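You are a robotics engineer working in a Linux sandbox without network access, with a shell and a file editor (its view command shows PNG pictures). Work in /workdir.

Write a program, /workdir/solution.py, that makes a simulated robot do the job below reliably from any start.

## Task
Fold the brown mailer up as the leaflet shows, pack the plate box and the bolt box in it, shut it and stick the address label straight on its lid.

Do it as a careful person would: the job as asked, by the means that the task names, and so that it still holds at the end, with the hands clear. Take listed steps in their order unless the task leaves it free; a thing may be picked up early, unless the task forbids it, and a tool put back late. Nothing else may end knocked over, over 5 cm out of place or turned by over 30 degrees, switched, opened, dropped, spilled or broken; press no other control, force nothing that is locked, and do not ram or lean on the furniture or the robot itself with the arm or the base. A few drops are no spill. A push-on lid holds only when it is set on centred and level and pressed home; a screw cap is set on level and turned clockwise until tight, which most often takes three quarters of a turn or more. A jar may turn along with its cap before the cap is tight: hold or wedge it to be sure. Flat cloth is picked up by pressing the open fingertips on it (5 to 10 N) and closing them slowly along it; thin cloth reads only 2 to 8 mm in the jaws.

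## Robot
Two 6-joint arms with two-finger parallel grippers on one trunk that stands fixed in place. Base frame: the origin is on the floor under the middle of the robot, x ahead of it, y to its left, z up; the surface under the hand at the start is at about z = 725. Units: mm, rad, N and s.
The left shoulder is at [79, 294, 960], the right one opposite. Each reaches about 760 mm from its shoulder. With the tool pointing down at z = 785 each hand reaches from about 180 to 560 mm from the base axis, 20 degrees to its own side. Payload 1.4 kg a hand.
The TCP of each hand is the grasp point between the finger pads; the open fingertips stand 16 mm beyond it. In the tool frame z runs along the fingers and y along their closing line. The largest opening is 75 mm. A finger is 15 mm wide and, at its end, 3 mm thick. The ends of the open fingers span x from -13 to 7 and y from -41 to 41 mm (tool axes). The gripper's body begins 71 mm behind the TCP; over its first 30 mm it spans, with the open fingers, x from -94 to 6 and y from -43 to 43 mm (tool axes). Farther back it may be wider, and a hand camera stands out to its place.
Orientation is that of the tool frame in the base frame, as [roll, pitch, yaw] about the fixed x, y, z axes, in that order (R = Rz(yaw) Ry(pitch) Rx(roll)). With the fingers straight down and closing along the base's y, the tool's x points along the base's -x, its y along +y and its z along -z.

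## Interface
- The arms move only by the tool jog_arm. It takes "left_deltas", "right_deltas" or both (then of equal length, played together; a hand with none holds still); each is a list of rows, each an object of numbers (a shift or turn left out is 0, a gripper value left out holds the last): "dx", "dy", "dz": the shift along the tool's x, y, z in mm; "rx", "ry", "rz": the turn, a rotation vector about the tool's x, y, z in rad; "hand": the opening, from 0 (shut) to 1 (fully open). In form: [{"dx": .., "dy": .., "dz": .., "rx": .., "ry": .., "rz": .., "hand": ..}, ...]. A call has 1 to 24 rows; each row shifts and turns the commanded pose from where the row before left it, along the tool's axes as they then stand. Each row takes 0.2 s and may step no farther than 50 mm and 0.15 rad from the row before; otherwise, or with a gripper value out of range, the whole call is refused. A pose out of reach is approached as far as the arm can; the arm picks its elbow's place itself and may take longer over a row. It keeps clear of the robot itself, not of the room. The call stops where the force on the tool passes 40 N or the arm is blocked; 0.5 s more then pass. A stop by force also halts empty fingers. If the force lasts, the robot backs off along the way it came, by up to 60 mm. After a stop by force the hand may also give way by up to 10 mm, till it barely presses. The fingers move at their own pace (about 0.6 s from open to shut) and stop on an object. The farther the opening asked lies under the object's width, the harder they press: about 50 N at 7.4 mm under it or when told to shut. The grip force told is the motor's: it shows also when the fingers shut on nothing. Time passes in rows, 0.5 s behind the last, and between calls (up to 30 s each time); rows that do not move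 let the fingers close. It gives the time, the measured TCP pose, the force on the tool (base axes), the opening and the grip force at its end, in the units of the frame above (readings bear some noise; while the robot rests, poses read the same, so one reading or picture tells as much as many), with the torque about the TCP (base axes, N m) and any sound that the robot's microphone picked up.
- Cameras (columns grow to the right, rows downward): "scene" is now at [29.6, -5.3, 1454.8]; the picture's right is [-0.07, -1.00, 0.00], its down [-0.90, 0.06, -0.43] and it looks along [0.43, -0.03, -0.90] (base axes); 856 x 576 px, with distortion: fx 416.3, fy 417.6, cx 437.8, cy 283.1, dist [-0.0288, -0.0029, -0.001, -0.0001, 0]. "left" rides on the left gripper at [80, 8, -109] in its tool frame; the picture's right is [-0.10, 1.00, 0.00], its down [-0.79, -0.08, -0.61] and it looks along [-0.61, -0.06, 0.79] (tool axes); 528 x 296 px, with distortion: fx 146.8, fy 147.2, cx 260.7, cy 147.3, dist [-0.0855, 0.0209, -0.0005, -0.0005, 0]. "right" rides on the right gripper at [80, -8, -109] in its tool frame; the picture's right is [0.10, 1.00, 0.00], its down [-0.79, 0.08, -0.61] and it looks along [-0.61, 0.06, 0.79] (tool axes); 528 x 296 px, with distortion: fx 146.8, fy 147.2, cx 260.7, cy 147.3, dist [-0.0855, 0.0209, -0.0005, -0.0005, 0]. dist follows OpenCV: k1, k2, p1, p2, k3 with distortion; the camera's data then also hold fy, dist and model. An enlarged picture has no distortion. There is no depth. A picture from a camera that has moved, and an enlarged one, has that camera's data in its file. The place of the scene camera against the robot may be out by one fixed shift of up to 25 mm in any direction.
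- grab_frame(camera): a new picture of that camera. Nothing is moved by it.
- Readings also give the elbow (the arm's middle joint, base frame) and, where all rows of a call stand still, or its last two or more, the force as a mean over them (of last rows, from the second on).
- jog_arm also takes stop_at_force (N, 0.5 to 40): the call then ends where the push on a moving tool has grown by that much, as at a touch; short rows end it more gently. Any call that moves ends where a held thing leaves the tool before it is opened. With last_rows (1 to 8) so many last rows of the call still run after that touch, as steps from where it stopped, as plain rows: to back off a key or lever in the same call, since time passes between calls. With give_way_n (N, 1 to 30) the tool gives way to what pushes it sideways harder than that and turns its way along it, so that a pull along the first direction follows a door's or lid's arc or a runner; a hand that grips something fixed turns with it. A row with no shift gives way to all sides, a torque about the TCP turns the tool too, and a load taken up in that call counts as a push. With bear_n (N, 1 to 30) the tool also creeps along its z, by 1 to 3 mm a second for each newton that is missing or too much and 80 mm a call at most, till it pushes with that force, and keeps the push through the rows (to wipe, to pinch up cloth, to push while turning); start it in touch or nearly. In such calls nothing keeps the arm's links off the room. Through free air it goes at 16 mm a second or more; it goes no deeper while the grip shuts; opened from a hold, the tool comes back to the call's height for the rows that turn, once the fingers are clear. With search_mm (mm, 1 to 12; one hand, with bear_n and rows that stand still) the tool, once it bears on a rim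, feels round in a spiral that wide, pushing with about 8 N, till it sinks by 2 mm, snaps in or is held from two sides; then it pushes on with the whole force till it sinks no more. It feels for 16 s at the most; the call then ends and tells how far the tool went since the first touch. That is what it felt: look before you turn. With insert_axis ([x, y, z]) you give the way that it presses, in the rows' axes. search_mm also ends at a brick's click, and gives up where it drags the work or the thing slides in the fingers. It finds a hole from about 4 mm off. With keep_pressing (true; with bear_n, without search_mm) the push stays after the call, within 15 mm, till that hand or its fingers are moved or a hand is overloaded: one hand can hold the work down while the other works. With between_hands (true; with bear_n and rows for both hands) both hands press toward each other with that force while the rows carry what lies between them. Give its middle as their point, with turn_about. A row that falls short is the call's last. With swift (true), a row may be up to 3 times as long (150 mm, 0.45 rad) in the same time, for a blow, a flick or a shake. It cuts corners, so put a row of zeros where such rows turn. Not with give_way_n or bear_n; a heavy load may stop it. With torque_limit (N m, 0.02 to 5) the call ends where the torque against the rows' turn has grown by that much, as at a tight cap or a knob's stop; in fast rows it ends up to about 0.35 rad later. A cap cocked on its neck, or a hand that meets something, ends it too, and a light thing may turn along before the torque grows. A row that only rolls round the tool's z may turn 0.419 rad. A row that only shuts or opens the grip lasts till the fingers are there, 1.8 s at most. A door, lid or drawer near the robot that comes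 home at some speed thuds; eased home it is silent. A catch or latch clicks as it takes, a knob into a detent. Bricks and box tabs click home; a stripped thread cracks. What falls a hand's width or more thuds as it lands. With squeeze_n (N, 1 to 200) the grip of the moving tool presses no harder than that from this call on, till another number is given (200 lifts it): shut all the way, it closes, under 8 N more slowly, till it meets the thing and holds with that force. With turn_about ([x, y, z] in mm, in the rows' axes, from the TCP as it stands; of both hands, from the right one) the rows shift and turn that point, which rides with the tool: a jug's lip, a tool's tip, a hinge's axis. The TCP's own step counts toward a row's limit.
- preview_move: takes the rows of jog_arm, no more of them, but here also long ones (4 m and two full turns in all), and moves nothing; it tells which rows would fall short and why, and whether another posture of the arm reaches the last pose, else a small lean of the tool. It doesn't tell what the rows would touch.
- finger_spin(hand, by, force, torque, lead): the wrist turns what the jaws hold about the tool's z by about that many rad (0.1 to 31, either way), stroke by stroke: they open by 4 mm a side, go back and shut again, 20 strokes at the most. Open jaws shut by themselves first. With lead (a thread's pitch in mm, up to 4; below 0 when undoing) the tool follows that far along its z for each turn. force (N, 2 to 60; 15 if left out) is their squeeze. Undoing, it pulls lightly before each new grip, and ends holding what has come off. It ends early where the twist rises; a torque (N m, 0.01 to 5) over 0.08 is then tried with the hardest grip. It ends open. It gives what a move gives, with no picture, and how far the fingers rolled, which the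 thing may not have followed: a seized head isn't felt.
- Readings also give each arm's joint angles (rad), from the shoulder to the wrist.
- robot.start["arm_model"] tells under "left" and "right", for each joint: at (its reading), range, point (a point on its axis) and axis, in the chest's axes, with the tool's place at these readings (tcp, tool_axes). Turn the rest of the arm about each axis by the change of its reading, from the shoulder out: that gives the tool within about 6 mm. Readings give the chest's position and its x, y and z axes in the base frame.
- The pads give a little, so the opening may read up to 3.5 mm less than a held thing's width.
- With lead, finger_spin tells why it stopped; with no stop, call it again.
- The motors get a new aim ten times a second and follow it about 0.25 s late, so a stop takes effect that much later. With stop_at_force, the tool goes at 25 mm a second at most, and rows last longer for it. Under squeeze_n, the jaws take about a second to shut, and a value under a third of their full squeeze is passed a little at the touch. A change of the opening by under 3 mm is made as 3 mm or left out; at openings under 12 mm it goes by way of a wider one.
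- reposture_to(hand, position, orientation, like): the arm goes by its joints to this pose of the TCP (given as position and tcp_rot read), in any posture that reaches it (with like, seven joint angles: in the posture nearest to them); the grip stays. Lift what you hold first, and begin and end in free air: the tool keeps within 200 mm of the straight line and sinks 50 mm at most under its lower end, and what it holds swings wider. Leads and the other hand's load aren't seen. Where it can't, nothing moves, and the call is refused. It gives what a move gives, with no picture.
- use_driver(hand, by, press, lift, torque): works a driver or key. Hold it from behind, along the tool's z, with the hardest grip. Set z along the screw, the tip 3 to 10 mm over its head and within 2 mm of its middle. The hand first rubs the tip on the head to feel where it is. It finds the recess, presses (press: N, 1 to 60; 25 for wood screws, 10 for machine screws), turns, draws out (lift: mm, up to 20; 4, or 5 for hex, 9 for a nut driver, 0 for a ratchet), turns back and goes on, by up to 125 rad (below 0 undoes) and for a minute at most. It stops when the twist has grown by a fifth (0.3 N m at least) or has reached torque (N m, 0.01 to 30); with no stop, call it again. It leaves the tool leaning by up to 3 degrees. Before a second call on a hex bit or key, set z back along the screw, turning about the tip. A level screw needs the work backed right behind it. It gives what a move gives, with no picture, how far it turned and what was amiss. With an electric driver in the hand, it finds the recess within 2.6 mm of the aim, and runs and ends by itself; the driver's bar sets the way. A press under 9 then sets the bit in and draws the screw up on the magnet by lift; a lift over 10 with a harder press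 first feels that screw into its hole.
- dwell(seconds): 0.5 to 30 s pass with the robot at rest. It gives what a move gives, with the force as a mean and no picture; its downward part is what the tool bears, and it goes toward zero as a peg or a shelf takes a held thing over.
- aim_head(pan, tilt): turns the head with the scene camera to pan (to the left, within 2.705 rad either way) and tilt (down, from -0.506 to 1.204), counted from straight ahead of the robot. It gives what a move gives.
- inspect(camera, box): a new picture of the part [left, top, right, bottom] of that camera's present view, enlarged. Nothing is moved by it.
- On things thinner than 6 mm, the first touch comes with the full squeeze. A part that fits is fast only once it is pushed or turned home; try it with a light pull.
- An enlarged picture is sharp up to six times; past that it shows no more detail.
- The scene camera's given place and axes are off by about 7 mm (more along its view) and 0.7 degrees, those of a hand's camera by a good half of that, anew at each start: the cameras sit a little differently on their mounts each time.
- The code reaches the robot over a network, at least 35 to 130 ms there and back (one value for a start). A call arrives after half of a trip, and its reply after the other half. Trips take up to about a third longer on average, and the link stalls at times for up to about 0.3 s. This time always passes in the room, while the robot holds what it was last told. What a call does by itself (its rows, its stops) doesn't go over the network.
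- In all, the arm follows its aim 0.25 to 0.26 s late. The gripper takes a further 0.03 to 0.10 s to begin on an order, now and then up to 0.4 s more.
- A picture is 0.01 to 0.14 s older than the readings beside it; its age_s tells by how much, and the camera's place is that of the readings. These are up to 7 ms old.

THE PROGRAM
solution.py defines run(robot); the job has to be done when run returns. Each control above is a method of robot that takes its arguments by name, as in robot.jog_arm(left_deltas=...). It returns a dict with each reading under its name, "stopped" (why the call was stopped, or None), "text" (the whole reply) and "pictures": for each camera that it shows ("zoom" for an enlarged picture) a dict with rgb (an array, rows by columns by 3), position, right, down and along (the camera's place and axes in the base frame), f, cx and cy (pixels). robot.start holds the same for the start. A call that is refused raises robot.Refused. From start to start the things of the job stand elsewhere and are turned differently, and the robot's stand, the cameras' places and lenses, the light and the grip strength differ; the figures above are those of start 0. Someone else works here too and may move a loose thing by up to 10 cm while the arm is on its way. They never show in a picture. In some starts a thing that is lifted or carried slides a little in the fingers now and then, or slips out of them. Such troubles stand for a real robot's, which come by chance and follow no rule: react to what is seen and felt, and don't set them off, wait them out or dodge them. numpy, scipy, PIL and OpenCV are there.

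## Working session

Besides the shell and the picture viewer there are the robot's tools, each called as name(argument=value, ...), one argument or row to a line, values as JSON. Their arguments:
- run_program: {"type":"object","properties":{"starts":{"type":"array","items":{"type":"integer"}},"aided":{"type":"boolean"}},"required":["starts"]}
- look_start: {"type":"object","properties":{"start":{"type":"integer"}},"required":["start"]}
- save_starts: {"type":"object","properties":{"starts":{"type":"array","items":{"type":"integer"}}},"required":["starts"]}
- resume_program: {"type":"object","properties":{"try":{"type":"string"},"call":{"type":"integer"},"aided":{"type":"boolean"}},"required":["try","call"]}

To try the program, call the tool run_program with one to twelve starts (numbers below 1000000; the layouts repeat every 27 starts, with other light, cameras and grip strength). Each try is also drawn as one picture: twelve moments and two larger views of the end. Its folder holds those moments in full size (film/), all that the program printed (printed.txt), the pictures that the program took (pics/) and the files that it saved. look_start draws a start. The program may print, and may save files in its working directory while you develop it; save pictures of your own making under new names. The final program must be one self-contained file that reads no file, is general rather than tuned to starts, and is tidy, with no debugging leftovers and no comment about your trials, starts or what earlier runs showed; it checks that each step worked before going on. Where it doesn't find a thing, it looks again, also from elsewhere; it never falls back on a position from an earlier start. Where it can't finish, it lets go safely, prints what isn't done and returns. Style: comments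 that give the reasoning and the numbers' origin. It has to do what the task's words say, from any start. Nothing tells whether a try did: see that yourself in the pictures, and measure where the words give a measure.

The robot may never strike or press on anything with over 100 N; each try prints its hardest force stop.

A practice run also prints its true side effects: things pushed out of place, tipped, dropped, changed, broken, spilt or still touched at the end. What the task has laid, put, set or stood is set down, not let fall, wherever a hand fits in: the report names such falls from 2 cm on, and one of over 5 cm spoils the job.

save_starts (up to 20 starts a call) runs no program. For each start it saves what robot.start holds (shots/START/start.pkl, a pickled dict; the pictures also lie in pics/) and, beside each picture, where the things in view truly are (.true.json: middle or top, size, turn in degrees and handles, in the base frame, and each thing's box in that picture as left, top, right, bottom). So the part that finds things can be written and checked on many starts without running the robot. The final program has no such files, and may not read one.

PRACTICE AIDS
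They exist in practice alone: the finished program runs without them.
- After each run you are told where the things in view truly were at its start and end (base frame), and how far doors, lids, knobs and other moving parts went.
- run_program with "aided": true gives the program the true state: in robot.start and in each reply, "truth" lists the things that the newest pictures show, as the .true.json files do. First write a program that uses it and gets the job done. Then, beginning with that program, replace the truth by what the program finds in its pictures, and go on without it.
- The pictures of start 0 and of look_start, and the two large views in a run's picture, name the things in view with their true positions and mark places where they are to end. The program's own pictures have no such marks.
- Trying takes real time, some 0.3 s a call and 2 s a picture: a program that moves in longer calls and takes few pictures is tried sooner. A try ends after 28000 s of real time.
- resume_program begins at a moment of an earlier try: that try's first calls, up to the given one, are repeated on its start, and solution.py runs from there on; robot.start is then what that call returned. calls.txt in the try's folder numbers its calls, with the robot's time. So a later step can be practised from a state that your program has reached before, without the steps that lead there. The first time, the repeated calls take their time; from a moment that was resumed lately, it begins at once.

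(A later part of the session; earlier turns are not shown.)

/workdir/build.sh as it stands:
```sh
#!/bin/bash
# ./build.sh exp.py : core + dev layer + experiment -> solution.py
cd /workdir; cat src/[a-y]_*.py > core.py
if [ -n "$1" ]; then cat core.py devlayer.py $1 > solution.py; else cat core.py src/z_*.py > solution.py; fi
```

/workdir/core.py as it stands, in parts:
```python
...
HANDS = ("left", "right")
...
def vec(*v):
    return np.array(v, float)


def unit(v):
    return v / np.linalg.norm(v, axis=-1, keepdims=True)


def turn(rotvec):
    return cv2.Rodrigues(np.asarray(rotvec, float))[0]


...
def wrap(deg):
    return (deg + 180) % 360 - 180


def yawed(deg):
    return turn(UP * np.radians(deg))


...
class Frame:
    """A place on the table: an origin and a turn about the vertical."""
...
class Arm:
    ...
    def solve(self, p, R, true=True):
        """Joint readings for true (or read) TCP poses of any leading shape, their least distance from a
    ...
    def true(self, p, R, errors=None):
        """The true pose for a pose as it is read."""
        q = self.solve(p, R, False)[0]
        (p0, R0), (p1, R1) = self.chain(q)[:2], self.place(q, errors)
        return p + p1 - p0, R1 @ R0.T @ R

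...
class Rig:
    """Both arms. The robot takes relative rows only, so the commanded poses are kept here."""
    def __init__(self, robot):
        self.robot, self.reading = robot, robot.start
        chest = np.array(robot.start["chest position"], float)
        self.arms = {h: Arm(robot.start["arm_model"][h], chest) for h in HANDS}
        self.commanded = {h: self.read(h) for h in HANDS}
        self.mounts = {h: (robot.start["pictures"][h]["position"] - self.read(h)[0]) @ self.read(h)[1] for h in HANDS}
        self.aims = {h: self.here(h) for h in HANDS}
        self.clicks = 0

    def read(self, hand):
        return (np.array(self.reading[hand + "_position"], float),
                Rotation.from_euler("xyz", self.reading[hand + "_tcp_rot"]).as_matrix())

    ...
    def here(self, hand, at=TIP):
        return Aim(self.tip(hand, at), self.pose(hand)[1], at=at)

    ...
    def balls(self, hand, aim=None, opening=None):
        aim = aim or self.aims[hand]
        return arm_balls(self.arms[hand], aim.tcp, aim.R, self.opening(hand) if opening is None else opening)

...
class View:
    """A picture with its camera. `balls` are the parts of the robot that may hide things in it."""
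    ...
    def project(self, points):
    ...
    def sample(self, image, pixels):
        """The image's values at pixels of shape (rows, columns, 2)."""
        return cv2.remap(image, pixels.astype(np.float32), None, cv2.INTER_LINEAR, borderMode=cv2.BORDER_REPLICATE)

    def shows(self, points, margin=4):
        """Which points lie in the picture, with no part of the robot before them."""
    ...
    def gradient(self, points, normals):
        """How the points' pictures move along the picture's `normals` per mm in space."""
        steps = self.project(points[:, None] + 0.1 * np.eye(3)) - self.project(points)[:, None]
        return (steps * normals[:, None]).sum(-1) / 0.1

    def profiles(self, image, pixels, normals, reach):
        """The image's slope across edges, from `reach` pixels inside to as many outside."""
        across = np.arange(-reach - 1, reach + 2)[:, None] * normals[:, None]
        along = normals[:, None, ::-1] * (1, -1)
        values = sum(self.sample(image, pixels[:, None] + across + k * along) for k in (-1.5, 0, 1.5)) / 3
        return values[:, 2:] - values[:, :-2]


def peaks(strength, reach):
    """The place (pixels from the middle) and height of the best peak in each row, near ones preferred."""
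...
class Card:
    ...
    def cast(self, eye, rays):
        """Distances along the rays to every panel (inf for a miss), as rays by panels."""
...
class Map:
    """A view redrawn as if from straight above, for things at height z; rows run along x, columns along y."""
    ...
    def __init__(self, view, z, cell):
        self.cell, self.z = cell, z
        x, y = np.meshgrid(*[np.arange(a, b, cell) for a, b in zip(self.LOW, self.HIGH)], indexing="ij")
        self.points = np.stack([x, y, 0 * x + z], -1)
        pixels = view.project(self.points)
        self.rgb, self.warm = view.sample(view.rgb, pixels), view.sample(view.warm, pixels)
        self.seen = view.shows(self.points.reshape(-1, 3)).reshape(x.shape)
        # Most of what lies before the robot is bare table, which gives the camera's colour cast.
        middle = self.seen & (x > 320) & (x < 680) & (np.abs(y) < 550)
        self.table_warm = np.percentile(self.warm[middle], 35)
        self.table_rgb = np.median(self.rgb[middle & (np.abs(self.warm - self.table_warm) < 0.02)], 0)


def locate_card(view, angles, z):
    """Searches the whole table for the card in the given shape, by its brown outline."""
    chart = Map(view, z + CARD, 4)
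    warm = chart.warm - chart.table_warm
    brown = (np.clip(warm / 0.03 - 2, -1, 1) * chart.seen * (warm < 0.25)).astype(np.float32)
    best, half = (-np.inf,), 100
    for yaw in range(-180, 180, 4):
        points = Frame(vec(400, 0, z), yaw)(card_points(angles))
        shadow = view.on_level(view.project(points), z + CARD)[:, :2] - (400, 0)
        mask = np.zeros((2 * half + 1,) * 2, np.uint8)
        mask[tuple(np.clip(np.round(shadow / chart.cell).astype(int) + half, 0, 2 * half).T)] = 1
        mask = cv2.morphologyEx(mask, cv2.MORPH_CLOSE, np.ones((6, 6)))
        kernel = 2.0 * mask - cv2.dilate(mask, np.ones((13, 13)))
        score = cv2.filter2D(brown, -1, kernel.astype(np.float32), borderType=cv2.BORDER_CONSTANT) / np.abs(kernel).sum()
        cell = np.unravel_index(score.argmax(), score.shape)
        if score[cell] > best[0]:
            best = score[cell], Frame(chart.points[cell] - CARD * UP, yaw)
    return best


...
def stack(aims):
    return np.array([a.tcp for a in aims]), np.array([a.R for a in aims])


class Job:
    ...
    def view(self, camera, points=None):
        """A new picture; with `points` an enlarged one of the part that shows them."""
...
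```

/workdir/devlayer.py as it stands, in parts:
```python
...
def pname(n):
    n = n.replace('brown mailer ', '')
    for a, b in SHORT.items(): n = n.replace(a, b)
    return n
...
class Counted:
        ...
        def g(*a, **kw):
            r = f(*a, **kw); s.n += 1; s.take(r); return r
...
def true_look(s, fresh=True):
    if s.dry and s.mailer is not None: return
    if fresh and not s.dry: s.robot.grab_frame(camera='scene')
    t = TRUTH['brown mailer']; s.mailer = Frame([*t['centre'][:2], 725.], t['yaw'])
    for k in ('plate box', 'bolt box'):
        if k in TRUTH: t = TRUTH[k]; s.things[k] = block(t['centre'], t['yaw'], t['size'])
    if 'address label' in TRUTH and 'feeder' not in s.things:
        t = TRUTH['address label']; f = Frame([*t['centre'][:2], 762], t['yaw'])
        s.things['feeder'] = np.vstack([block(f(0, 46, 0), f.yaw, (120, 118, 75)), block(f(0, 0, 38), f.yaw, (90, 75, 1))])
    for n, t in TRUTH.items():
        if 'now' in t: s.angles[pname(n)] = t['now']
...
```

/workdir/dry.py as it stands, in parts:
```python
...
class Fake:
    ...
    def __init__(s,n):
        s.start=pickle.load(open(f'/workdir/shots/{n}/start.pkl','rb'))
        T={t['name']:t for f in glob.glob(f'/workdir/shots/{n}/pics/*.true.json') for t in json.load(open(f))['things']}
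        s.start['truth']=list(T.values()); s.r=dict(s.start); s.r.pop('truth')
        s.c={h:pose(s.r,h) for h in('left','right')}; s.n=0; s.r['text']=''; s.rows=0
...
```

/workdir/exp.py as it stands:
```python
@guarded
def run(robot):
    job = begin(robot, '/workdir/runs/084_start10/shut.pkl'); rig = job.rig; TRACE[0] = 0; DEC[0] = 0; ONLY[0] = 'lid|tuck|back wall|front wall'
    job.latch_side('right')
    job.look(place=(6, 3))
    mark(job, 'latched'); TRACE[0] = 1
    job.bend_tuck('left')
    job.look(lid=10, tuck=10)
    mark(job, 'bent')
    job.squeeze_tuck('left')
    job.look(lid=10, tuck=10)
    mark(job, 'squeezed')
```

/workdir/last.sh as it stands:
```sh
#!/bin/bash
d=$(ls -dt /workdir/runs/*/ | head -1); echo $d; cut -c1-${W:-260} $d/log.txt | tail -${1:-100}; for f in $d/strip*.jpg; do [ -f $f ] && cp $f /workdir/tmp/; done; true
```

```bash
cd /workdir && cat > L <<'EOF'
#!/bin/bash
W=${W:-170} /workdir/last.sh 400 | grep -v '^ *travel' | sed 's/, 72[0-9].0. yaw//; s/ tilt 0//; s/\. / /g; s/  */ /g; s/; the commanded pose is now the measured one//' | tail -${1:-60}
EOF
chmod +x L; ./L
```

```text
/workdir/runs/085_start10/
815s heard: click, click stopped in row 5 (right hand): the held thing left the tool
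 look share 0.85 moved [0 4.] 1.2 front=89~0.5 back=88~0.8 left front ear=87~1.5 left back ear=92~1.5 left wing=9~1.1 left outer=90~0.4 left top=82~1.1 left inner=97~1
 true Linner=92 Ltop=87 Rbe=90 Rfe=90 Rinner=90 Router=90 Rtop=90 Rwing=3 back=91 front=89 | err [-5 6.] 0.6 at [391.0, 12.0, 727.0]
MARK latched call 18 (+407)
SNAP 1 840s pinched w2 F[ 0 0 -0.]: Lwing=7 Rwing=3 back=91 front=89 tuck=-2 | [391.0, 12.0 -97
SNAP 2 843s arc w2 F[ 0 -1 1.]: Lwing=7 Rwing=3 back=90 front=89 lid=-8 tuck=22 | [393.0, 13.0 -98
SNAP 3 844s arc w2 F[ 2 -2 2.]: Lwing=7 Rwing=3 back=89 front=89 lid=-19 tuck=59 | [394.0, 13.0 -98
SNAP 4 846s arc w2 F[-0 -2 5.]: Lwing=7 Rwing=3 back=89 front=89 lid=-31 tuck=97 | [394.0, 13.0 -98
SNAP 5 847s arc w2 F[ 2 -2 4.]: Lwing=7 Rwing=3 back=89 front=89 lid=-38 tuck=116 | [394.0, 13.0 -98
SNAP 6 855s over w2 F[2 0 4.]: Lwing=7 Rwing=3 back=88 front=89 lid=-37 tuck=116 | [394.0, 13.0 -98
858s the right forearm leant on something, up to 7 N
SNAP 7 862s forward w2 F[ 1 7 -1.]: Lwing=7 Rwing=3 back=89 front=89 lid=14 tuck=63 | [389.0, 19.0 -97
865s the right forearm leant on something, up to 10 N
SNAP 8 865s bent w50 F[ 0 1 -1.]: Lwing=7 Rwing=3 back=89 front=89 lid=2 tuck=68 | [389.0, 19.0 -97
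 look share 0.90 moved [-6 -2.] 0.0 front=89~0.6 back=89~1.2 tuck=64~0.9 left front ear=87~1.5 left back ear=92~1.5 left wing=9~1.1 left outer=90~1.5 left top=82~1.5 l
 true Lwing=7 Rbe=90 Rfe=90 Rinner=90 Router=90 Rtop=90 Rwing=3 back=89 front=89 lid=2 tuck=68 | err [-5 5.] 0.6 at [389.0, 19.0, 726.0]
MARK bent call 39 (+407)
SNAP 10 880s arc w67 F[ 1 -1 3.]: Lwing=7 Rwing=3 back=89 front=89 lid=4 tuck=102 | [390.0, 19.0 -97
SNAP 11 881s arc w64 F[ 1 -1 4.]: Lwing=7 Rwing=3 back=89 front=89 tuck=131 | [390.0, 19.0 -97
SNAP 12 883s arc w32 F[ 1 -1 2.]: Lwing=7 Rwing=3 back=89 tuck=150 | [390.0, 19.0 -97
SNAP 13 885s flat w9 F[0 0 1.]: Lwing=7 Rwing=3 back=89 lid=5 tuck=172 | [390.0, 19.0 -97
SNAP 14 894s flat w9 F[-1 -1 2.]: Lwing=7 Rwing=3 back=89 lid=4 tuck=172 | [390.0, 19.0 -97
SNAP 15 896s squeezed w57 F[ 1 -3 -10.]: Lwing=7 Rwing=3 back=89 front=89 lid=-4 tuck=88 | [396.0, 29.0, 732.0] yaw -97 tilt 3
 look share 0.81 moved [-11 6.] -0.9 front=88~0.5 back=88~0.9 tuck=169~1.0 left front ear=87~1.5 left back ear=92~1.5 left wing=8~1.1 left outer=90~0.5 left top=83~1
 true Lwing=7 Rbe=90 Rfe=90 Rinner=90 Router=90 Rtop=90 Rwing=3 back=89 front=89 lid=-4 tuck=88 | err [-4 6.] -0.3 at [396.0, 29.0, 732.0]
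MARK squeezed call 55 (+407)
```

View /workdir/runs/085_start10/strip1.jpg

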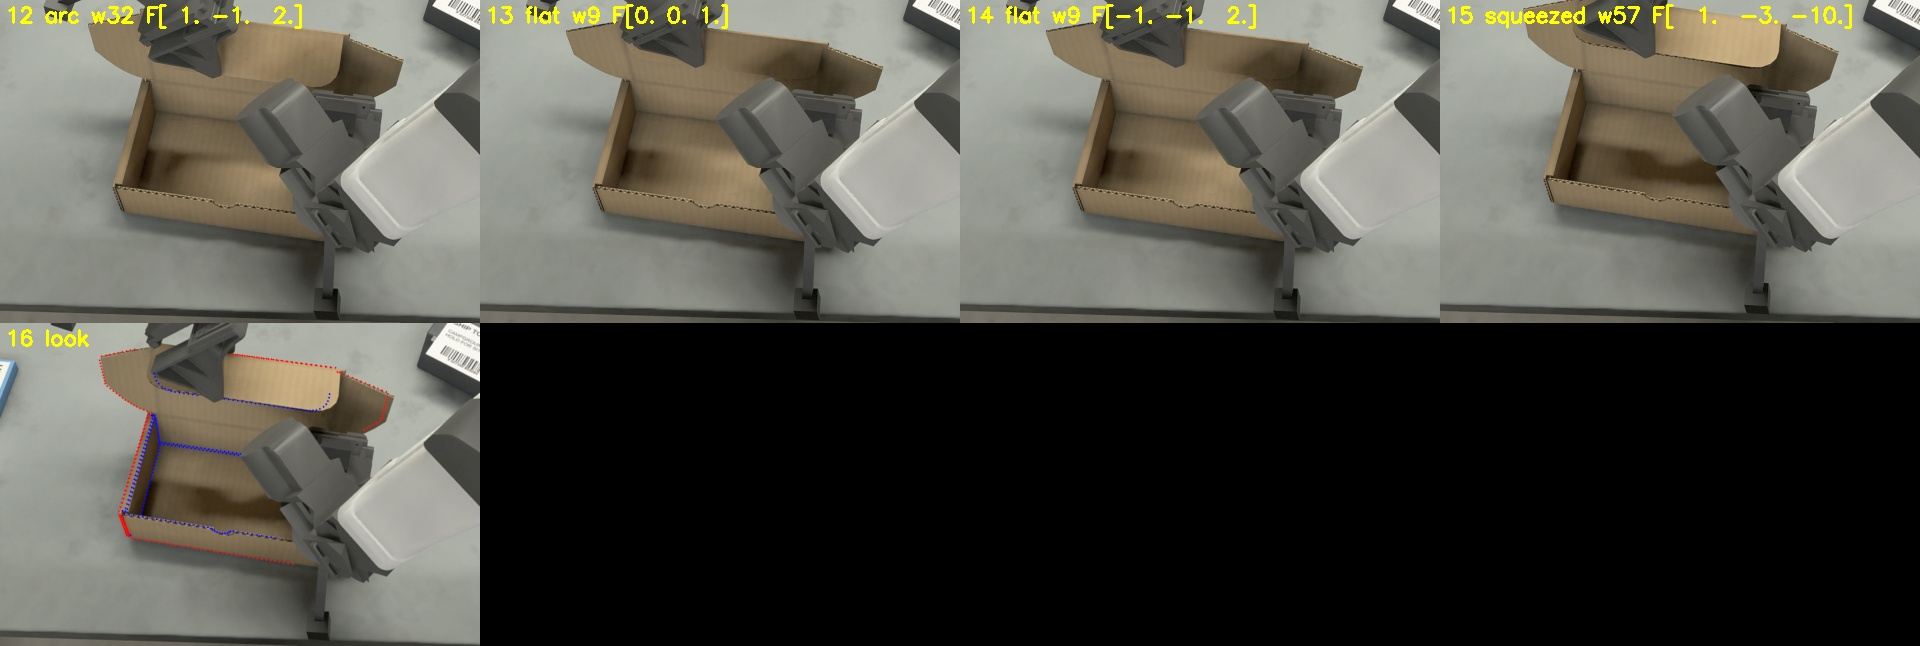

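View /workdir/runs/085_start10/strip0.jpg

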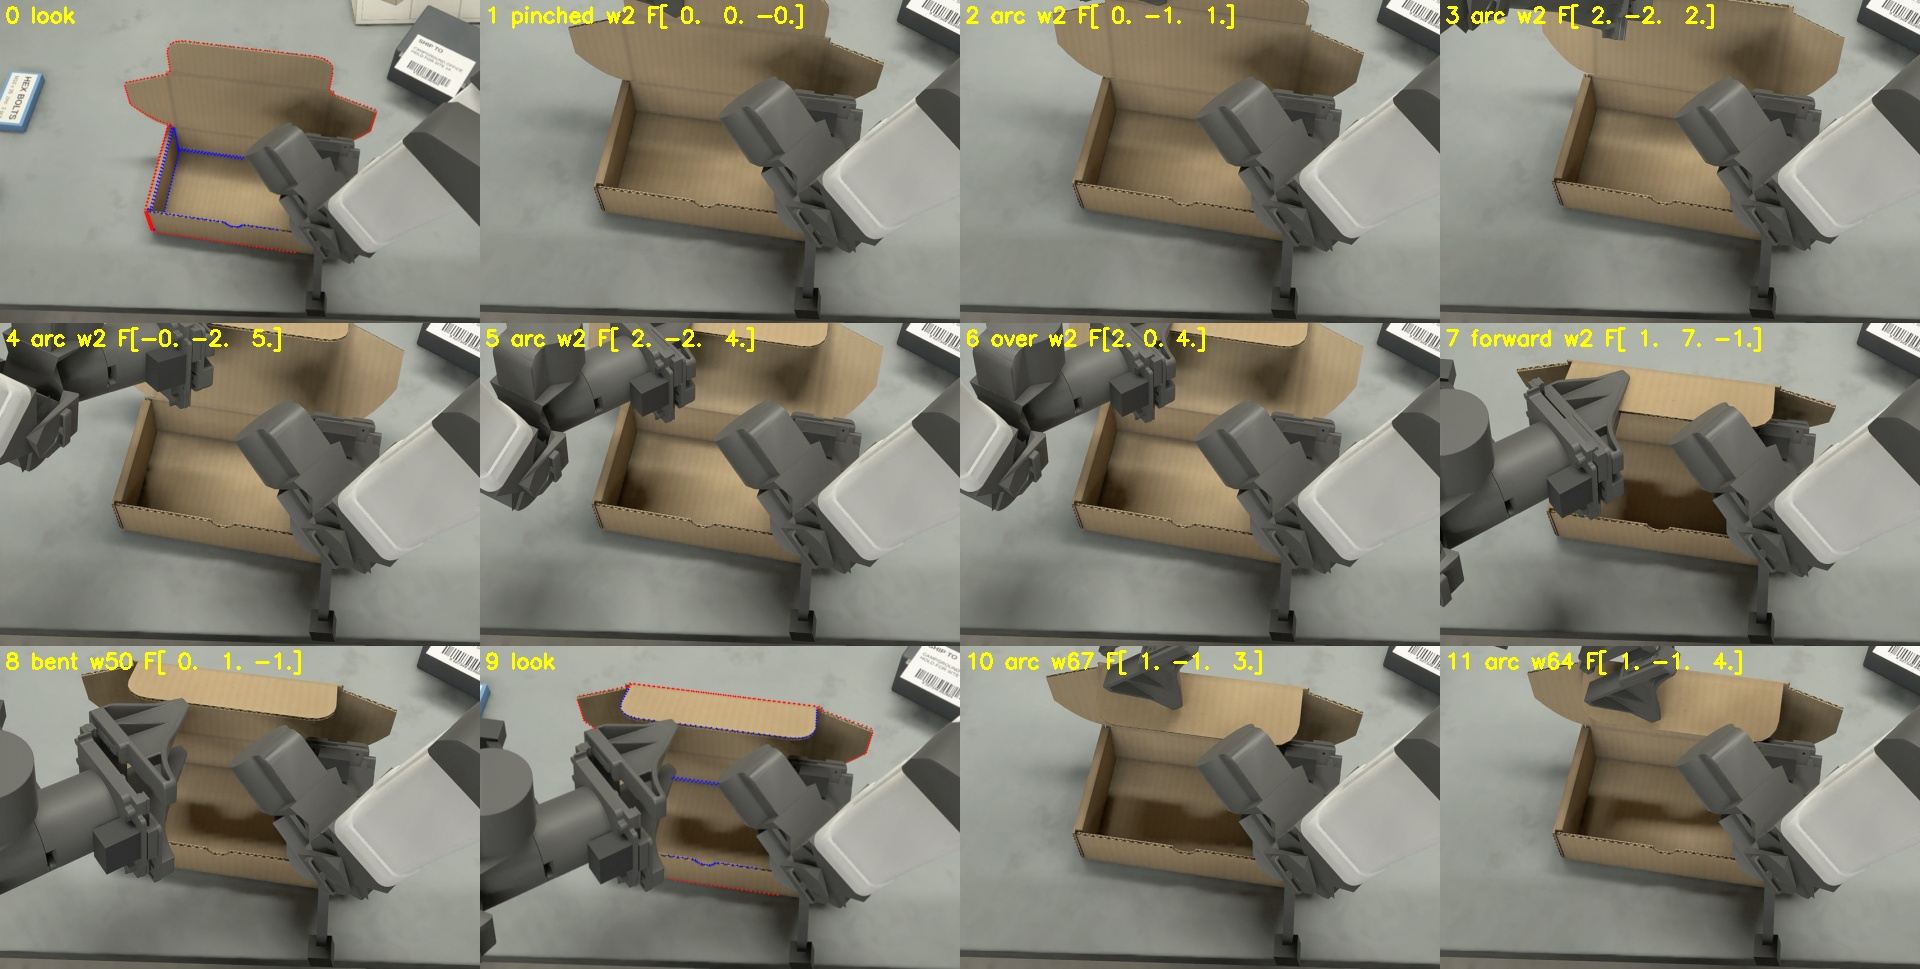

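```bash
cd /workdir && cat > t7.py <<'EOF'
import pickle,json,glob
exec(open('core.py').read())
ims=[]
for n in range(27):
    st=pickle.load(open(f'shots/{n}/start.pkl','rb'))
    T={t['name']:t for f in glob.glob(f'shots/{n}/pics/*.true.json') for t in json.load(open(f))['things']}
    print(n,*[f"{k[:5]} {np.round(T[k]['centre'][:2]).astype(int).tolist()} {T[k]['yaw']:.0f}"+(f" {T[k]['size']}" if n<2 or n==13 else '') if k in T else f'{k[:5]} -' for k in ('brown mailer','plate box','bolt box','address label')])
    if n in (0,3,7,13,17,22):
        v=View(st['pictures']['scene'],(np.zeros((1,3)),np.zeros(1)))
        m=Map(v,745,2); im=np.clip(m.rgb,0,255).astype('uint8')[::-1,::-1,::-1]
        ims.append(im[20:,40:-60].copy()); cv2.putText(ims[-1],str(n),(5,20),0,.7,(0,255,255),2)
cv2.imwrite('tmp/a.jpg',np.vstack([np.hstack(ims[i:i+2]) for i in (0,2,4)]))
EOF
python3 t7.py
```

```text
0 brown [401, -50] -55 [216.0, 123.0, 3.0] plate [487, 348] 123 [125.0, 46.0, 20.0] bolt  [306, 234] -149 [95.0, 50.0, 19.0] addre [451, -441] -102 [90.0, 75.0, 0.0]
1 brown [348, 35] -107 [216.0, 123.0, 3.0] plate [387, 444] 5 [125.0, 46.0, 20.0] bolt  [600, 233] -106 [95.0, 50.0, 19.0] addre [327, -321] -92 [90.0, 75.0, 0.0]
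2 brown [465, 60] -48 plate [396, 341] 65 bolt  [546, 464] -98 addre [326, -228] -117
3 brown [317, -15] 141 plate [342, 360] -168 bolt  [545, 196] 18 addre [314, -396] -114
4 brown [526, 241] 155 plate [444, 441] 16 bolt  [502, 601] 44 addre [359, -178] -62
5 brown [386, 91] -126 plate [368, 436] -27 bolt  [517, 490] 1 addre [319, -256] -105
6 brown [524, 84] 95 plate [353, 425] -121 bolt  [498, 382] -112 addre [314, -279] -70
7 brown [437, 90] -67 plate [495, 412] -18 bolt  [454, 582] -170 addre [572, -272] -60
8 brown [397, 223] -87 plate [432, 550] 31 bolt  [578, 480] 174 addre [471, -168] -114
9 brown [490, -145] 79 plate [397, 202] 1 bolt  [305, 345] 97 addre [347, -464] -77
10 brown [394, 21] -90 plate [336, 366] -179 bolt  [536, 351] 176 addre [570, -256] -124
11 brown [406, 119] -75 plate [456, 459] -160 bolt  [605, 387] 93 addre [534, -109] -114
12 brown [488, -43] -42 plate [376, 388] -52 bolt  [512, 345] 141 addre [499, -284] -104
13 brown [486, 255] -89 [216.0, 123.0, 3.0] plate [299, 599] -98 [125.0, 46.0, 20.0] bolt  [518, 574] 122 [95.0, 50.0, 19.0] addre [423, -187] -53 [90.0, 75.0, 0.0]
14 brown [375, 160] -98 plate [307, 452] 3 bolt  [545, 425] 74 addre [398, -221] -76
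15 brown [361, 179] -109 plate [375, 468] -21 bolt  [302, 581] -176 addre [501, -199] -60
16 brown [406, 136] -72 plate [373, 502] 87 bolt  [476, 530] 159 addre [416, -249] -66
17 brown [379, 53] -71 plate [469, 461] -67 bolt  [589, 329] -70 addre [538, -384] -126
18 brown [388, 95] 144 plate [356, 351] 85 bolt  [592, 409] -127 addre [342, -288] -113
19 brown [404, -72] -84 plate [614, 245] 79 bolt  [399, 259] 28 addre [604, -408] -93
20 brown [346, -32] -90 plate [402, 413] 27 bolt  [605, 191] 32 addre [278, -415] -101
21 brown [487, 141] -35 plate [323, 417] 173 bolt  [526, 478] -39 addre [489, -246] -127
22 brown [382, -15] -69 plate [450, 444] 128 bolt  [610, 383] 145 addre [369, -329] -83
23 brown [436, 125] 59 plate [389, 431] -11 bolt  [635, 449] -24 addre [545, -276] -126
24 brown [474, 97] -69 plate [411, 535] 168 bolt  [541, 372] -50 addre [538, -265] -59
25 brown [445, 136] -92 plate [441, 571] -131 bolt  [590, 327] -3 addre [565, -279] -70
26 brown [352, 109] -55 plate [269, 583] 71 bolt  [511, 440] -35 addre [458, -201] -88
```

View /workdir/tmp/a.jpg

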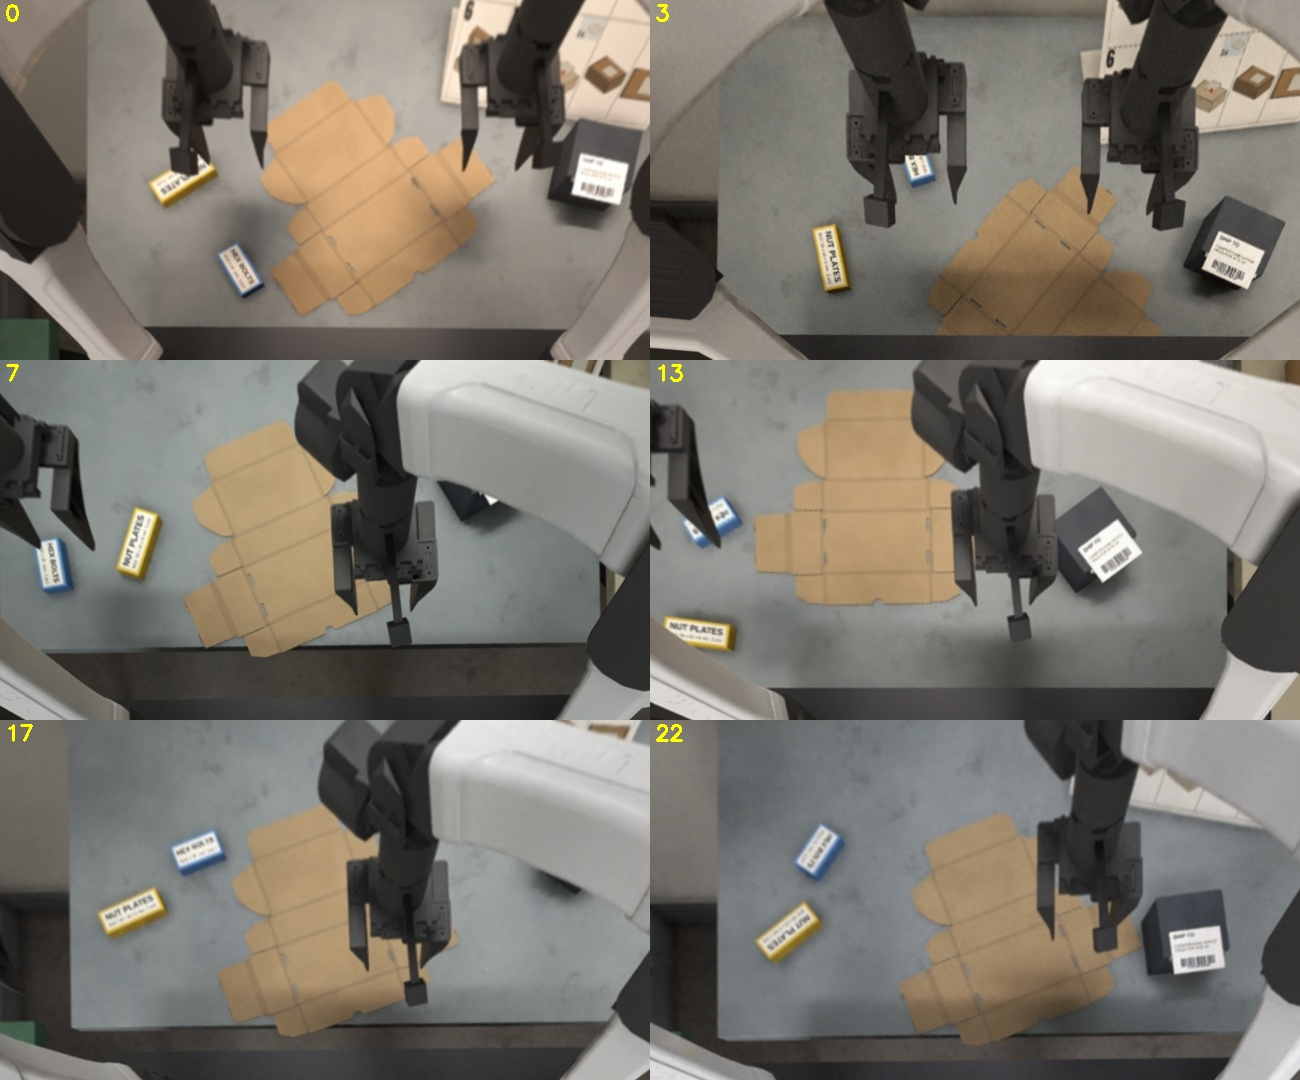

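```bash
cd /workdir && cat > t7.py <<'EOF'
import pickle,json,glob
exec(open('core.py').read())
acc={}
for n in range(27):
    st=pickle.load(open(f'shots/{n}/start.pkl','rb'))
    T={t['name']:t for f in glob.glob(f'shots/{n}/pics/*.true.json') for t in json.load(open(f))['things']}
    class R0: start=st
    rig=Rig(R0); balls=[rig.balls(h,rig.here(h)) for h in HANDS]; balls=np.vstack([b[0] for b in balls]),np.concatenate([b[1] for b in balls])
    v=View(st['pictures']['scene'],balls); v.rgb=st['pictures']['scene']['rgb'].astype(np.float32)
    for k,z in (('plate box',745),('bolt box',744),('address label',800)):
        t=T[k]; f=Frame([*t['centre'][:2],z],t['yaw'])
        x,y=np.meshgrid(np.arange(-100,100,.5),np.arange(130,-70,-.5)); P=f(np.stack([x,y,0*x],-1))
        if not v.shows(f(np.array([[a,b,0] for a in(-60,0,60) for b in (-30,0,30)]))).all(): continue
        acc.setdefault(k,[]).append(v.sample(v.rgb,v.project(P)))
out=[]
for k,L in acc.items():
    w=lambda im: np.log(im.min(-1)+20).astype(np.float32)
    sz={'plate box':(115,38),'bolt box':(85,42),'address label':(90,75)}[k]
    ref=np.zeros((400,400),np.float32); ref[260-sz[1]:260+sz[1],200-sz[0]:200+sz[0]]=1; S=[]
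    for im in L:
        m=cv2.matchTemplate(w(im),ref[160:360,50:350],cv2.TM_CCOEFF_NORMED); _,q,_,(a,b)=cv2.minMaxLoc(m)
        S.append(cv2.warpAffine(im,np.float32([[1,0,50-a],[0,1,160-b]]),(400,400)))
    M=np.mean(S,0); out.append(M); g=M.min(-1)
    px=np.gradient(g[260-sz[1]+6:260+sz[1]-6].mean(0)); py=np.gradient(g[:,200-sz[0]+6:200+sz[0]-6].mean(1))
    print(k,len(L),(px[:150].argmax()-200)/2,(250+px[250:].argmin()-200)/2,(260-py[:235].argmax())/2,(260-285-py[285:].argmin())/2)
cv2.imwrite('tmp/a.jpg',np.hstack(out)[:,:,::-1])
EOF
python3 t7.py
```

```text
bolt box 7 -85.0 93.0 120.5 -20.0
address label 6 -46.5 47.0 38.5 -39.0
plate box 17 -58.5 99.5 19.0 -18.5[ WARN:0@1.554] global loadsave.cpp:1063 imwrite_ Unsupported depth image for selected encoder is fallbacked to CV_8U.
```

View /workdir/tmp/a.jpg

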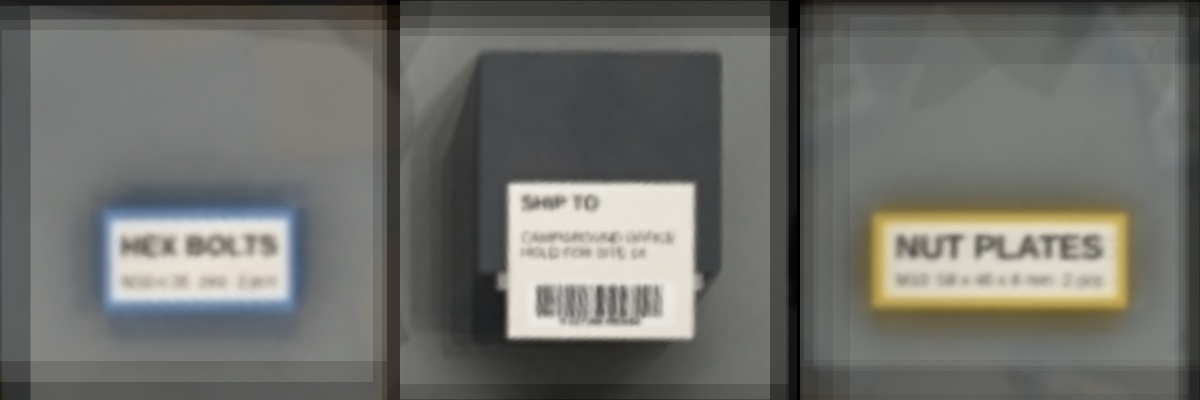

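```bash
cd /workdir && cat > src/e_things.py <<'EOF'


# ---------------------------------------------------------------- seeing the boxes and the label

# Length, width and height (mm), measured off rectified pictures.
SIZES = {"plate box": (125, 46, 20), "bolt box": (95, 50, 19), "label": (90, 75, 0)}
# The label lies on top of its feeder: the feeder's size, and how far its middle is behind the label's.
FEEDER, FEEDER_BEHIND = (120, 118, 75), 46


class Block:
    """A cuboid: its middle, its axes and its size along them."""

    def __init__(self, centre, R, size):
        self.centre, self.R, self.size = np.asarray(centre, float), R, np.asarray(size, float)

    def __call__(self, *p):
        return self.centre + np.asarray(p[0] if len(p) == 1 else p, float) @ self.R.T

    @property
    def yaw(self):
        return np.degrees(np.arctan2(self.R[1, 0], self.R[0, 0]))

    def points(self, pitch=10):
        grid = np.meshgrid(*[np.linspace(-a / 2, a / 2, int(a / pitch) + 2) for a in self.size])
        return self(np.stack(grid, -1).reshape(-1, 3))

    def rim(self, view):
        """Points on the outline as the view shows it: places, pixels, outward normals, the edges' numbers."""
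        eye, rows = (view.eye - self.centre) @ self.R, []
        for number, (a, signs) in enumerate(itertools.product(range(3), itertools.product((-1, 1), repeat=2))):
            middle = np.insert(signs, a, 0) * self.size / 2
            facing = np.delete(np.insert(signs, a, 0) * (eye - middle) > 0, a)
            if facing[0] != facing[1]:
                way = np.eye(3)[a]
                rows += [(*(middle + t * way), *way, number) for t in np.arange(3 - self.size[a] / 2, self.size[a] / 2 - 2, 3)]
        rows = np.array(rows)
        rows = rows[view.shows(self(rows[:, :3]))]
        points = self(rows[:, :3])
        pixels = view.project(points)
        normals = unit(view.project(points + rows[:, 3:6] @ self.R.T) - pixels + 1e-9)[:, ::-1] * (1, -1)
        normals *= np.sign(((pixels - view.project(self.centre)) * normals).sum(1, keepdims=True))
        return points, pixels, normals, rows[:, 6].astype(int)


def tint(view, name):
    """A picture in which the named thing is about 1 higher than table and card."""
    r, g, b = np.moveaxis(view.rgb, -1, 0)
    if name == "label":
        return np.log(view.rgb.min(-1) + 20) / 0.5
    return (g - b if name == "plate box" else b - r) / (r + g + b + 30) / 0.2


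def fit_block(view, name, block, slack, reaches=(12, 8, 5, 3, 2, 2)):
    """Fits a block to the thing's outline. `slack` says how far it may shift (mm) along and turn (degrees)
    about its own axes, `reaches` how far edges are sought (mm). Returns the block, the share of the shown
    outline that was found, and the share of the whole outline that is."""
    image, prior, moved = tint(view, name), np.array(slack, float) + 1e-4, np.zeros(6)
    for reach in reaches:
        points, pixels, normals, _ = block.rim(view)
        if len(points) < 12:
            return block, 0.0, 0.0
        slope = view.gradient(points, normals)
        scale = np.linalg.norm(slope, axis=1)
        reach = int(max(reach * np.median(scale), 3))
        offset, height = peaks(-view.profiles(image, pixels, normals, reach) / 0.12, reach)
        noise = np.hypot(0.4, 0.5 * scale)
        rows = np.c_[slope @ block.R, np.radians(np.cross(points - block.centre, slope) @ block.R)] / noise[:, None]
        errors, step = offset / noise, np.zeros(6)
        for spread in np.linspace(reach / np.median(noise) / 2, 1.5, 5):
            weight = 0.25 * (height > 1) / (1 + ((errors - rows @ step) / spread) ** 2) ** 2
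            step = np.linalg.solve((rows.T * weight) @ rows + np.diag(prior ** -2.0), (rows.T * weight) @ errors - moved / prior ** 2)
        moved += step
        block = Block(block(step[:3]), block.R @ turn(np.radians(step[3:])), block.size)
    found = (height > 1) & (np.abs(errors) < 3)
    return block, found.mean(), found.sum() * 3 / (2 * block.size.sum())


def locate_thing(view, name, floor, size=None):
    """Searches the view for the named thing, lying level on the height `floor`. Gives None if it does not show."""
    size = vec(*(size or SIZES[name]))
    chart = Map(view, floor + size[2] * 0.6, 2.5)
    image = view.sample(tint(view, name), view.project(chart.points))
    if not chart.seen.any():
        return None
    # Card is a little yellow too, so the yellow box must stand out more than the blue one.
    level = np.median(image[chart.seen]) + {"plate box": 0.7, "bolt box": 0.35, "label": 0.6}[name]
    mask = cv2.morphologyEx(((image > level) & chart.seen).astype(np.uint8), cv2.MORPH_CLOSE, np.ones((3, 3)))
    best = 0.45, None
    for outline in cv2.findContours(mask, cv2.RETR_EXTERNAL, cv2.CHAIN_APPROX_NONE)[0]:
        (column, row), sides, angle = cv2.minAreaRect(outline)
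        if not 0.3 < np.prod(sides) * chart.cell ** 2 / np.prod(size[:2]) < 2.5:
            continue
        centre = vec(*(Map.LOW + chart.cell * vec(row, column)), floor + size[2] / 2)
        for spin in (0, 90, -12, 12):
            guess = Block(centre, yawed(spin - angle + 90 * (sides[0] > sides[1])), size)
            block, share, whole = fit_block(view, name, guess, (20, 20, 0, 0, 0, 20), (20, 14, 8, 5, 3, 2, 2))
            if share > 0.7 and whole > best[0]:
                best = whole, block
    block = best[1]
    if block is not None and name == "label":
        # The feeder's dark top lies behind the label.
        ends = block(np.array([[(x, s * y, 0) for x in (-30, 0, 30) for y in (50, 70, 90)] for s in (1, -1)]))
        behind, before = view.sample(view.light, view.project(ends)).mean(1)
        if min(behind, before) > np.median(view.sample(view.light, view.project(chart.points))[chart.seen]) - 0.2:
            return None
        block = Block(block.centre, block.R @ yawed(180 * (behind > before)), size)
    return block
EOF
python3 - <<'EOF'
s=open('/workdir/src/d_see.py').read()
s=s.replace('''        # Most of what lies before the robot is bare table, which gives the camera's colour cast.
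        middle = self.seen & (x > 320) & (x < 680) & (np.abs(y) < 550)
        self.table_warm = np.percentile(self.warm[middle], 35)
        self.table_rgb = np.median(self.rgb[middle & (np.abs(self.warm - self.table_warm) < 0.02)], 0)
''','''        # Most of this part before the robot is bare table, which gives the camera's colour cast.
        self.middle = self.seen & (x > 320) & (x < 680) & (np.abs(y) < 550)
''').replace("warm = chart.warm - chart.table_warm","warm = chart.warm - np.percentile(chart.warm[chart.middle], 35)")
open('/workdir/src/d_see.py','w').write(s)
EOF
./build.sh exp.py; cat > t7.py <<'EOF'
import pickle,json,glob,time
exec(open('core.py').read())
for n in range(27):
    st=pickle.load(open(f'shots/{n}/start.pkl','rb'))
    T={t['name']:t for f in glob.glob(f'shots/{n}/pics/*.true.json') for t in json.load(open(f))['things']}
    class R0: start=st
    rig=Rig(R0); balls=[rig.balls(h,rig.here(h)) for h in HANDS]; balls=np.vstack([b[0] for b in balls]),np.concatenate([b[1] for b in balls])
    v=View(st['pictures']['scene'],balls); out=[]; t0=time.time()
    for k,z in (('plate box',725),('bolt box',725),('label',800)):
        t=T['address label' if k=='label' else k]; tb=Block(t['centre'],yawed(t['yaw']),SIZES[k]); vis=v.shows(tb.points()).mean()
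        b=locate_thing(v,k,z)
        out.append(f"{vis:.1f} "+('---' if b is None else f"{b.centre[0]-t['centre'][0]:.0f},{b.centre[1]-t['centre'][1]:.0f},{wrap(b.yaw-t['yaw']) if k=='label' else wrap(2*(b.yaw-t['yaw']))/2:.1f}"))
    print(n,' | '.join(out))
print(time.time()-t0)
EOF
python3 t7.py
```

```text
0 0.5 --- | 1.0 18,7,-1.6 | 0.9 ---
1 0.9 --- | 0.5 --- | 1.0 12,-2,0.8
2 1.0 3,11,0.6 | 0.3 --- | 1.0 ---
3 1.0 3,0,-0.5 | 0.5 --- | 1.0 ---
4 1.0 --- | 1.0 -17,-2,-0.7 | 1.0 -11,-6,1.1
5 1.0 16,11,0.0 | 0.5 --- | 1.0 ---
6 1.0 --- | 0.7 --- | 0.9 8,-9,179.6
7 1.0 1,35,0.3 | 0.9 -3,40,1.6 | 0.0 ---
8 1.0 -4,20,0.3 | 1.0 -2,22,1.1 | 0.1 ---
9 0.8 --- | 1.0 9,16,-0.2 | 1.0 -2,5,1.0
10 1.0 4,24,0.3 | 0.4 --- | 0.0 ---
11 0.3 --- | 0.2 --- | 0.0 ---
12 1.0 2,6,0.4 | 0.8 --- | 0.8 ---
13 0.8 --- | 0.6 --- | 0.6 ---
14 1.0 6,-1,-0.1 | 0.7 8,-1,-0.4 | 0.2 ---
15 1.0 10,2,-0.4 | 1.0 9,3,0.1 | 0.0 ---
16 1.0 -3,8,-0.5 | 1.0 -3,7,-0.2 | 1.0 ---
17 1.0 11,-2,1.0 | 1.0 15,-3,-1.0 | 0.0 ---
18 1.0 18,7,-0.9 | 0.0 --- | 0.7 ---
19 0.0 --- | 0.9 -5,8,1.0 | 0.0 ---
20 0.8 5,20,-0.0 | 0.2 --- | 0.8 ---
21 1.0 9,15,0.4 | 0.5 --- | 0.1 ---
22 1.0 -9,1,-0.1 | 1.0 -8,4,2.0 | 1.0 ---
23 1.0 --- | 0.3 --- | 0.0 ---
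24 1.0 11,18,-0.1 | 1.0 11,15,1.1 | 0.0 ---
25 0.5 --- | 0.1 --- | 0.0 ---
26 0.7 --- | 0.5 --- | 0.2 ---
1.0271711349487305
```

```bash
cd /workdir && cat > t8.py <<'EOF'
import pickle,json,glob,time
exec(open('core.py').read())
ims=[]
for n,k in ((2,'label'),(3,'label'),(16,'label'),(6,'label'),(4,'plate box'),(6,'plate box'),(23,'plate box'),(12,'bolt box')):
    st=pickle.load(open(f'shots/{n}/start.pkl','rb'))
    T={t['name']:t for f in glob.glob(f'shots/{n}/pics/*.true.json') for t in json.load(open(f))['things']}
    class R0: start=st
    rig=Rig(R0); balls=[rig.balls(h,rig.here(h)) for h in HANDS]; balls=np.vstack([b[0] for b in balls]),np.concatenate([b[1] for b in balls])
    v=View(st['pictures']['scene'],balls)
    t=T['address label' if k=='label' else k]; tb=Block(t['centre'],yawed(t['yaw']),SIZES[k])
    ch=Map(v,t['centre'][2],2.5); im=v.sample(tint(v,k),v.project(ch.points)); med=np.median(im[ch.seen])
    i,j=((vec(*t['centre'][:2])-Map.LOW)/2.5).astype(int); sl=np.s_[max(i-40,0):max(i-40,0)+80,j-40:j+40]
    a=np.clip(ch.rgb[sl][...,::-1],0,255); b=np.repeat(np.clip((im[sl]-med)*100+100,0,255)[...,None],3,-1); b[...,2]=np.where(im[sl]-med>{"plate box": 0.7, "bolt box": 0.35, "label": 0.6}[k],255,b[...,2]); b[...,0]=np.where(ch.seen[sl],b[...,0],255)
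    ims.append(cv2.resize(np.vstack([a,b]).astype('uint8'),None,fx=2,fy=2,interpolation=cv2.INTER_NEAREST))
    b,s,w=fit_block(v,k,tb,(20,20,0,0,0,20),(30,20,14,8,5,3,2,2)); print(n,k,round(med,2),round(s,2),round(w,2),b.centre-tb.centre)
cv2.imwrite('tmp/a.png',np.hstack(ims))
EOF
python3 t8.py
```

```text
2 label 9.83 0.5 0.48 [-4.79203203e+00 -5.31854481e+00  4.03474587e-10]
3 label 9.64 0.51 0.49 [-2.40675690e-01 -1.51564086e+01  9.69293978e-10]
16 label 9.49 0.5 0.48 [-7.41252966e+00 -7.27961221e+00  3.91764843e-10]
6 label 10.03 0.75 0.46 [ 7.96789058e+00 -8.57306589e+00  4.48949322e-10]
4 plate box 0.12 1.0 0.93 [-1.50324015e+01 -1.28837100e+00  3.10990345e-09]
6 plate box 0.03 0.63 0.5 [1.43217621e+01 1.20241447e+01 4.41900738e-10]
23 plate box 0.09 0.96 0.6 [2.36521045e+01 1.90130369e+00 1.68518000e-09]
12 bolt box -0.01 0.9 0.48 [6.28212089e+00 2.92372819e+00 1.28716238e-09]
```

View /workdir/tmp/a.png

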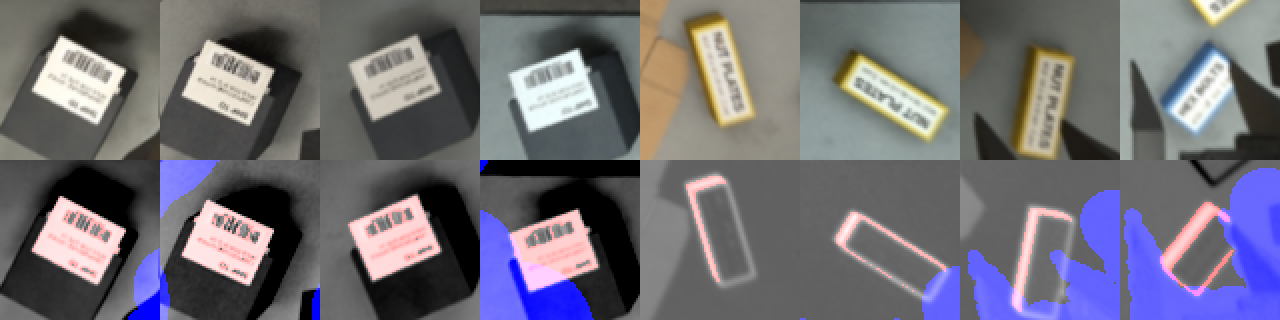

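```bash
cd /workdir && python3 - <<'EOF'
s=open('src/e_things.py').read()
s=s.replace('''(g - b if name == "plate box" else b - r) / (r + g + b + 30) / 0.2''','''(2 * g - r - b if name == "plate box" else b - r) / (r + g + b + 30) / 0.17''')
s=s.replace('''    # Card is a little yellow too, so the yellow box must stand out more than the blue one.
    level = np.median(image[chart.seen]) + {"plate box": 0.7, "bolt box": 0.35, "label": 0.6}[name]
''','''    level = np.median(image[chart.seen]) + (0.6 if name == "label" else 0.3)
''')
s=s.replace('''    image, prior, moved = tint(view, name), np.array(slack, float) + 1e-4, np.zeros(6)
''','''    # Blur makes a bright outline look wider; that is the seventh unknown, in pixels.
    image, prior, moved = tint(view, name), np.r_[slack, 0.7] + 1e-4, np.zeros(7)
''')
s=s.replace('''@ block.R)] / noise[:, None]
        errors, step = offset / noise, np.zeros(6)''','''@ block.R), 0 * scale + 1] / noise[:, None]
        errors, step = (offset - moved[6]) / noise, np.zeros(7)''').replace("np.radians(step[3:])), block.size)","np.radians(step[3:6])), block.size)")
s=s.replace('''        ends = block(np.array([[(x, s * y, 0) for x in (-30, 0, 30) for y in (50, 70, 90)] for s in (1, -1)]))
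        behind, before = view.sample(view.light, view.project(ends)).mean(1)
        if min(behind, before) > np.median(view.sample(view.light, view.project(chart.points))[chart.seen]) - 0.2:
            return None
        block = Block(block.centre, block.R @ yawed(180 * (behind > before)), size)
''','''        ends = block(np.array([[(x, s * y, 0) for x in (-30, 0, 30) for y in (12, 16, 20, 24)] for s in (1, -1)]))
        top, bottom = view.sample(view.light, view.project(ends)).mean(1)
        block = Block(block.centre, block.R @ yawed(180 * (top < bottom)), size)
''').replace("# The feeder's dark top lies behind the label.","# The barcode darkens the half that stands out over the feeder's edge.")
s=s.replace("for x in (-30, 0, 30) for y in (12, 16, 20, 24)]","for x in range(-30, 31, 3) for y in (14, 18, 22)]")
open('src/e_things.py','w').write(s)
EOF
./build.sh exp.py; python3 t7.py
```

```text
0 0.5 --- | 1.0 18,8,-0.1 | 0.9 13,-3,-0.7
1 0.9 19,14,0.4 | 0.5 --- | 1.0 14,-2,-0.1
2 1.0 5,12,-0.0 | 0.3 --- | 1.0 -2,-5,-0.7
3 1.0 3,1,-0.4 | 0.5 --- | 1.0 0,-17,-0.3
4 1.0 -15,-1,0.6 | 1.0 -17,-1,0.1 | 1.0 -11,-6,0.7
5 1.0 17,11,-0.4 | 0.5 --- | 1.0 15,-11,-0.1
6 1.0 18,14,-0.6 | 0.7 --- | 0.9 10,-10,-0.4
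7 1.0 3,35,0.5 | 0.9 -1,40,0.2 | 0.0 286,-66,45.7
8 1.0 -4,21,1.0 | 1.0 -1,23,1.2 | 0.1 ---
9 0.8 8,13,-0.8 | 1.0 9,16,-0.3 | 1.0 -1,5,-1.0
10 1.0 5,24,0.1 | 0.4 --- | 0.0 ---
11 0.3 --- | 0.2 --- | 0.0 ---
12 1.0 3,5,0.2 | 0.8 --- | 0.8 ---
13 0.8 17,29,0.6 | 0.6 --- | 0.6 ---
14 1.0 6,-1,-0.1 | 0.7 8,-1,0.3 | 0.2 ---
15 1.0 11,2,-0.4 | 1.0 10,3,0.2 | 0.0 ---
16 1.0 -2,8,-0.4 | 1.0 -1,8,-0.3 | 1.0 -5,-9,-0.8
17 1.0 11,-1,0.9 | 1.0 14,-1,1.2 | 0.0 ---
18 1.0 19,7,-1.3 | 0.0 --- | 0.7 12,1,-1.0
19 0.0 --- | 0.9 -2,8,0.1 | 0.0 ---
20 0.8 6,21,-0.3 | 0.2 --- | 0.8 11,-9,0.2
21 1.0 10,16,0.5 | 0.5 --- | 0.1 ---
22 1.0 -10,2,0.4 | 1.0 -6,4,1.0 | 1.0 1,-16,0.5
23 1.0 --- | 0.3 --- | 0.0 ---
24 1.0 12,18,-0.1 | 1.0 12,14,0.1 | 0.0 ---
25 0.5 --- | 0.1 --- | 0.0 ---
26 0.7 8,18,0.3 | 0.5 --- | 0.2 ---
0.8830091953277588
```

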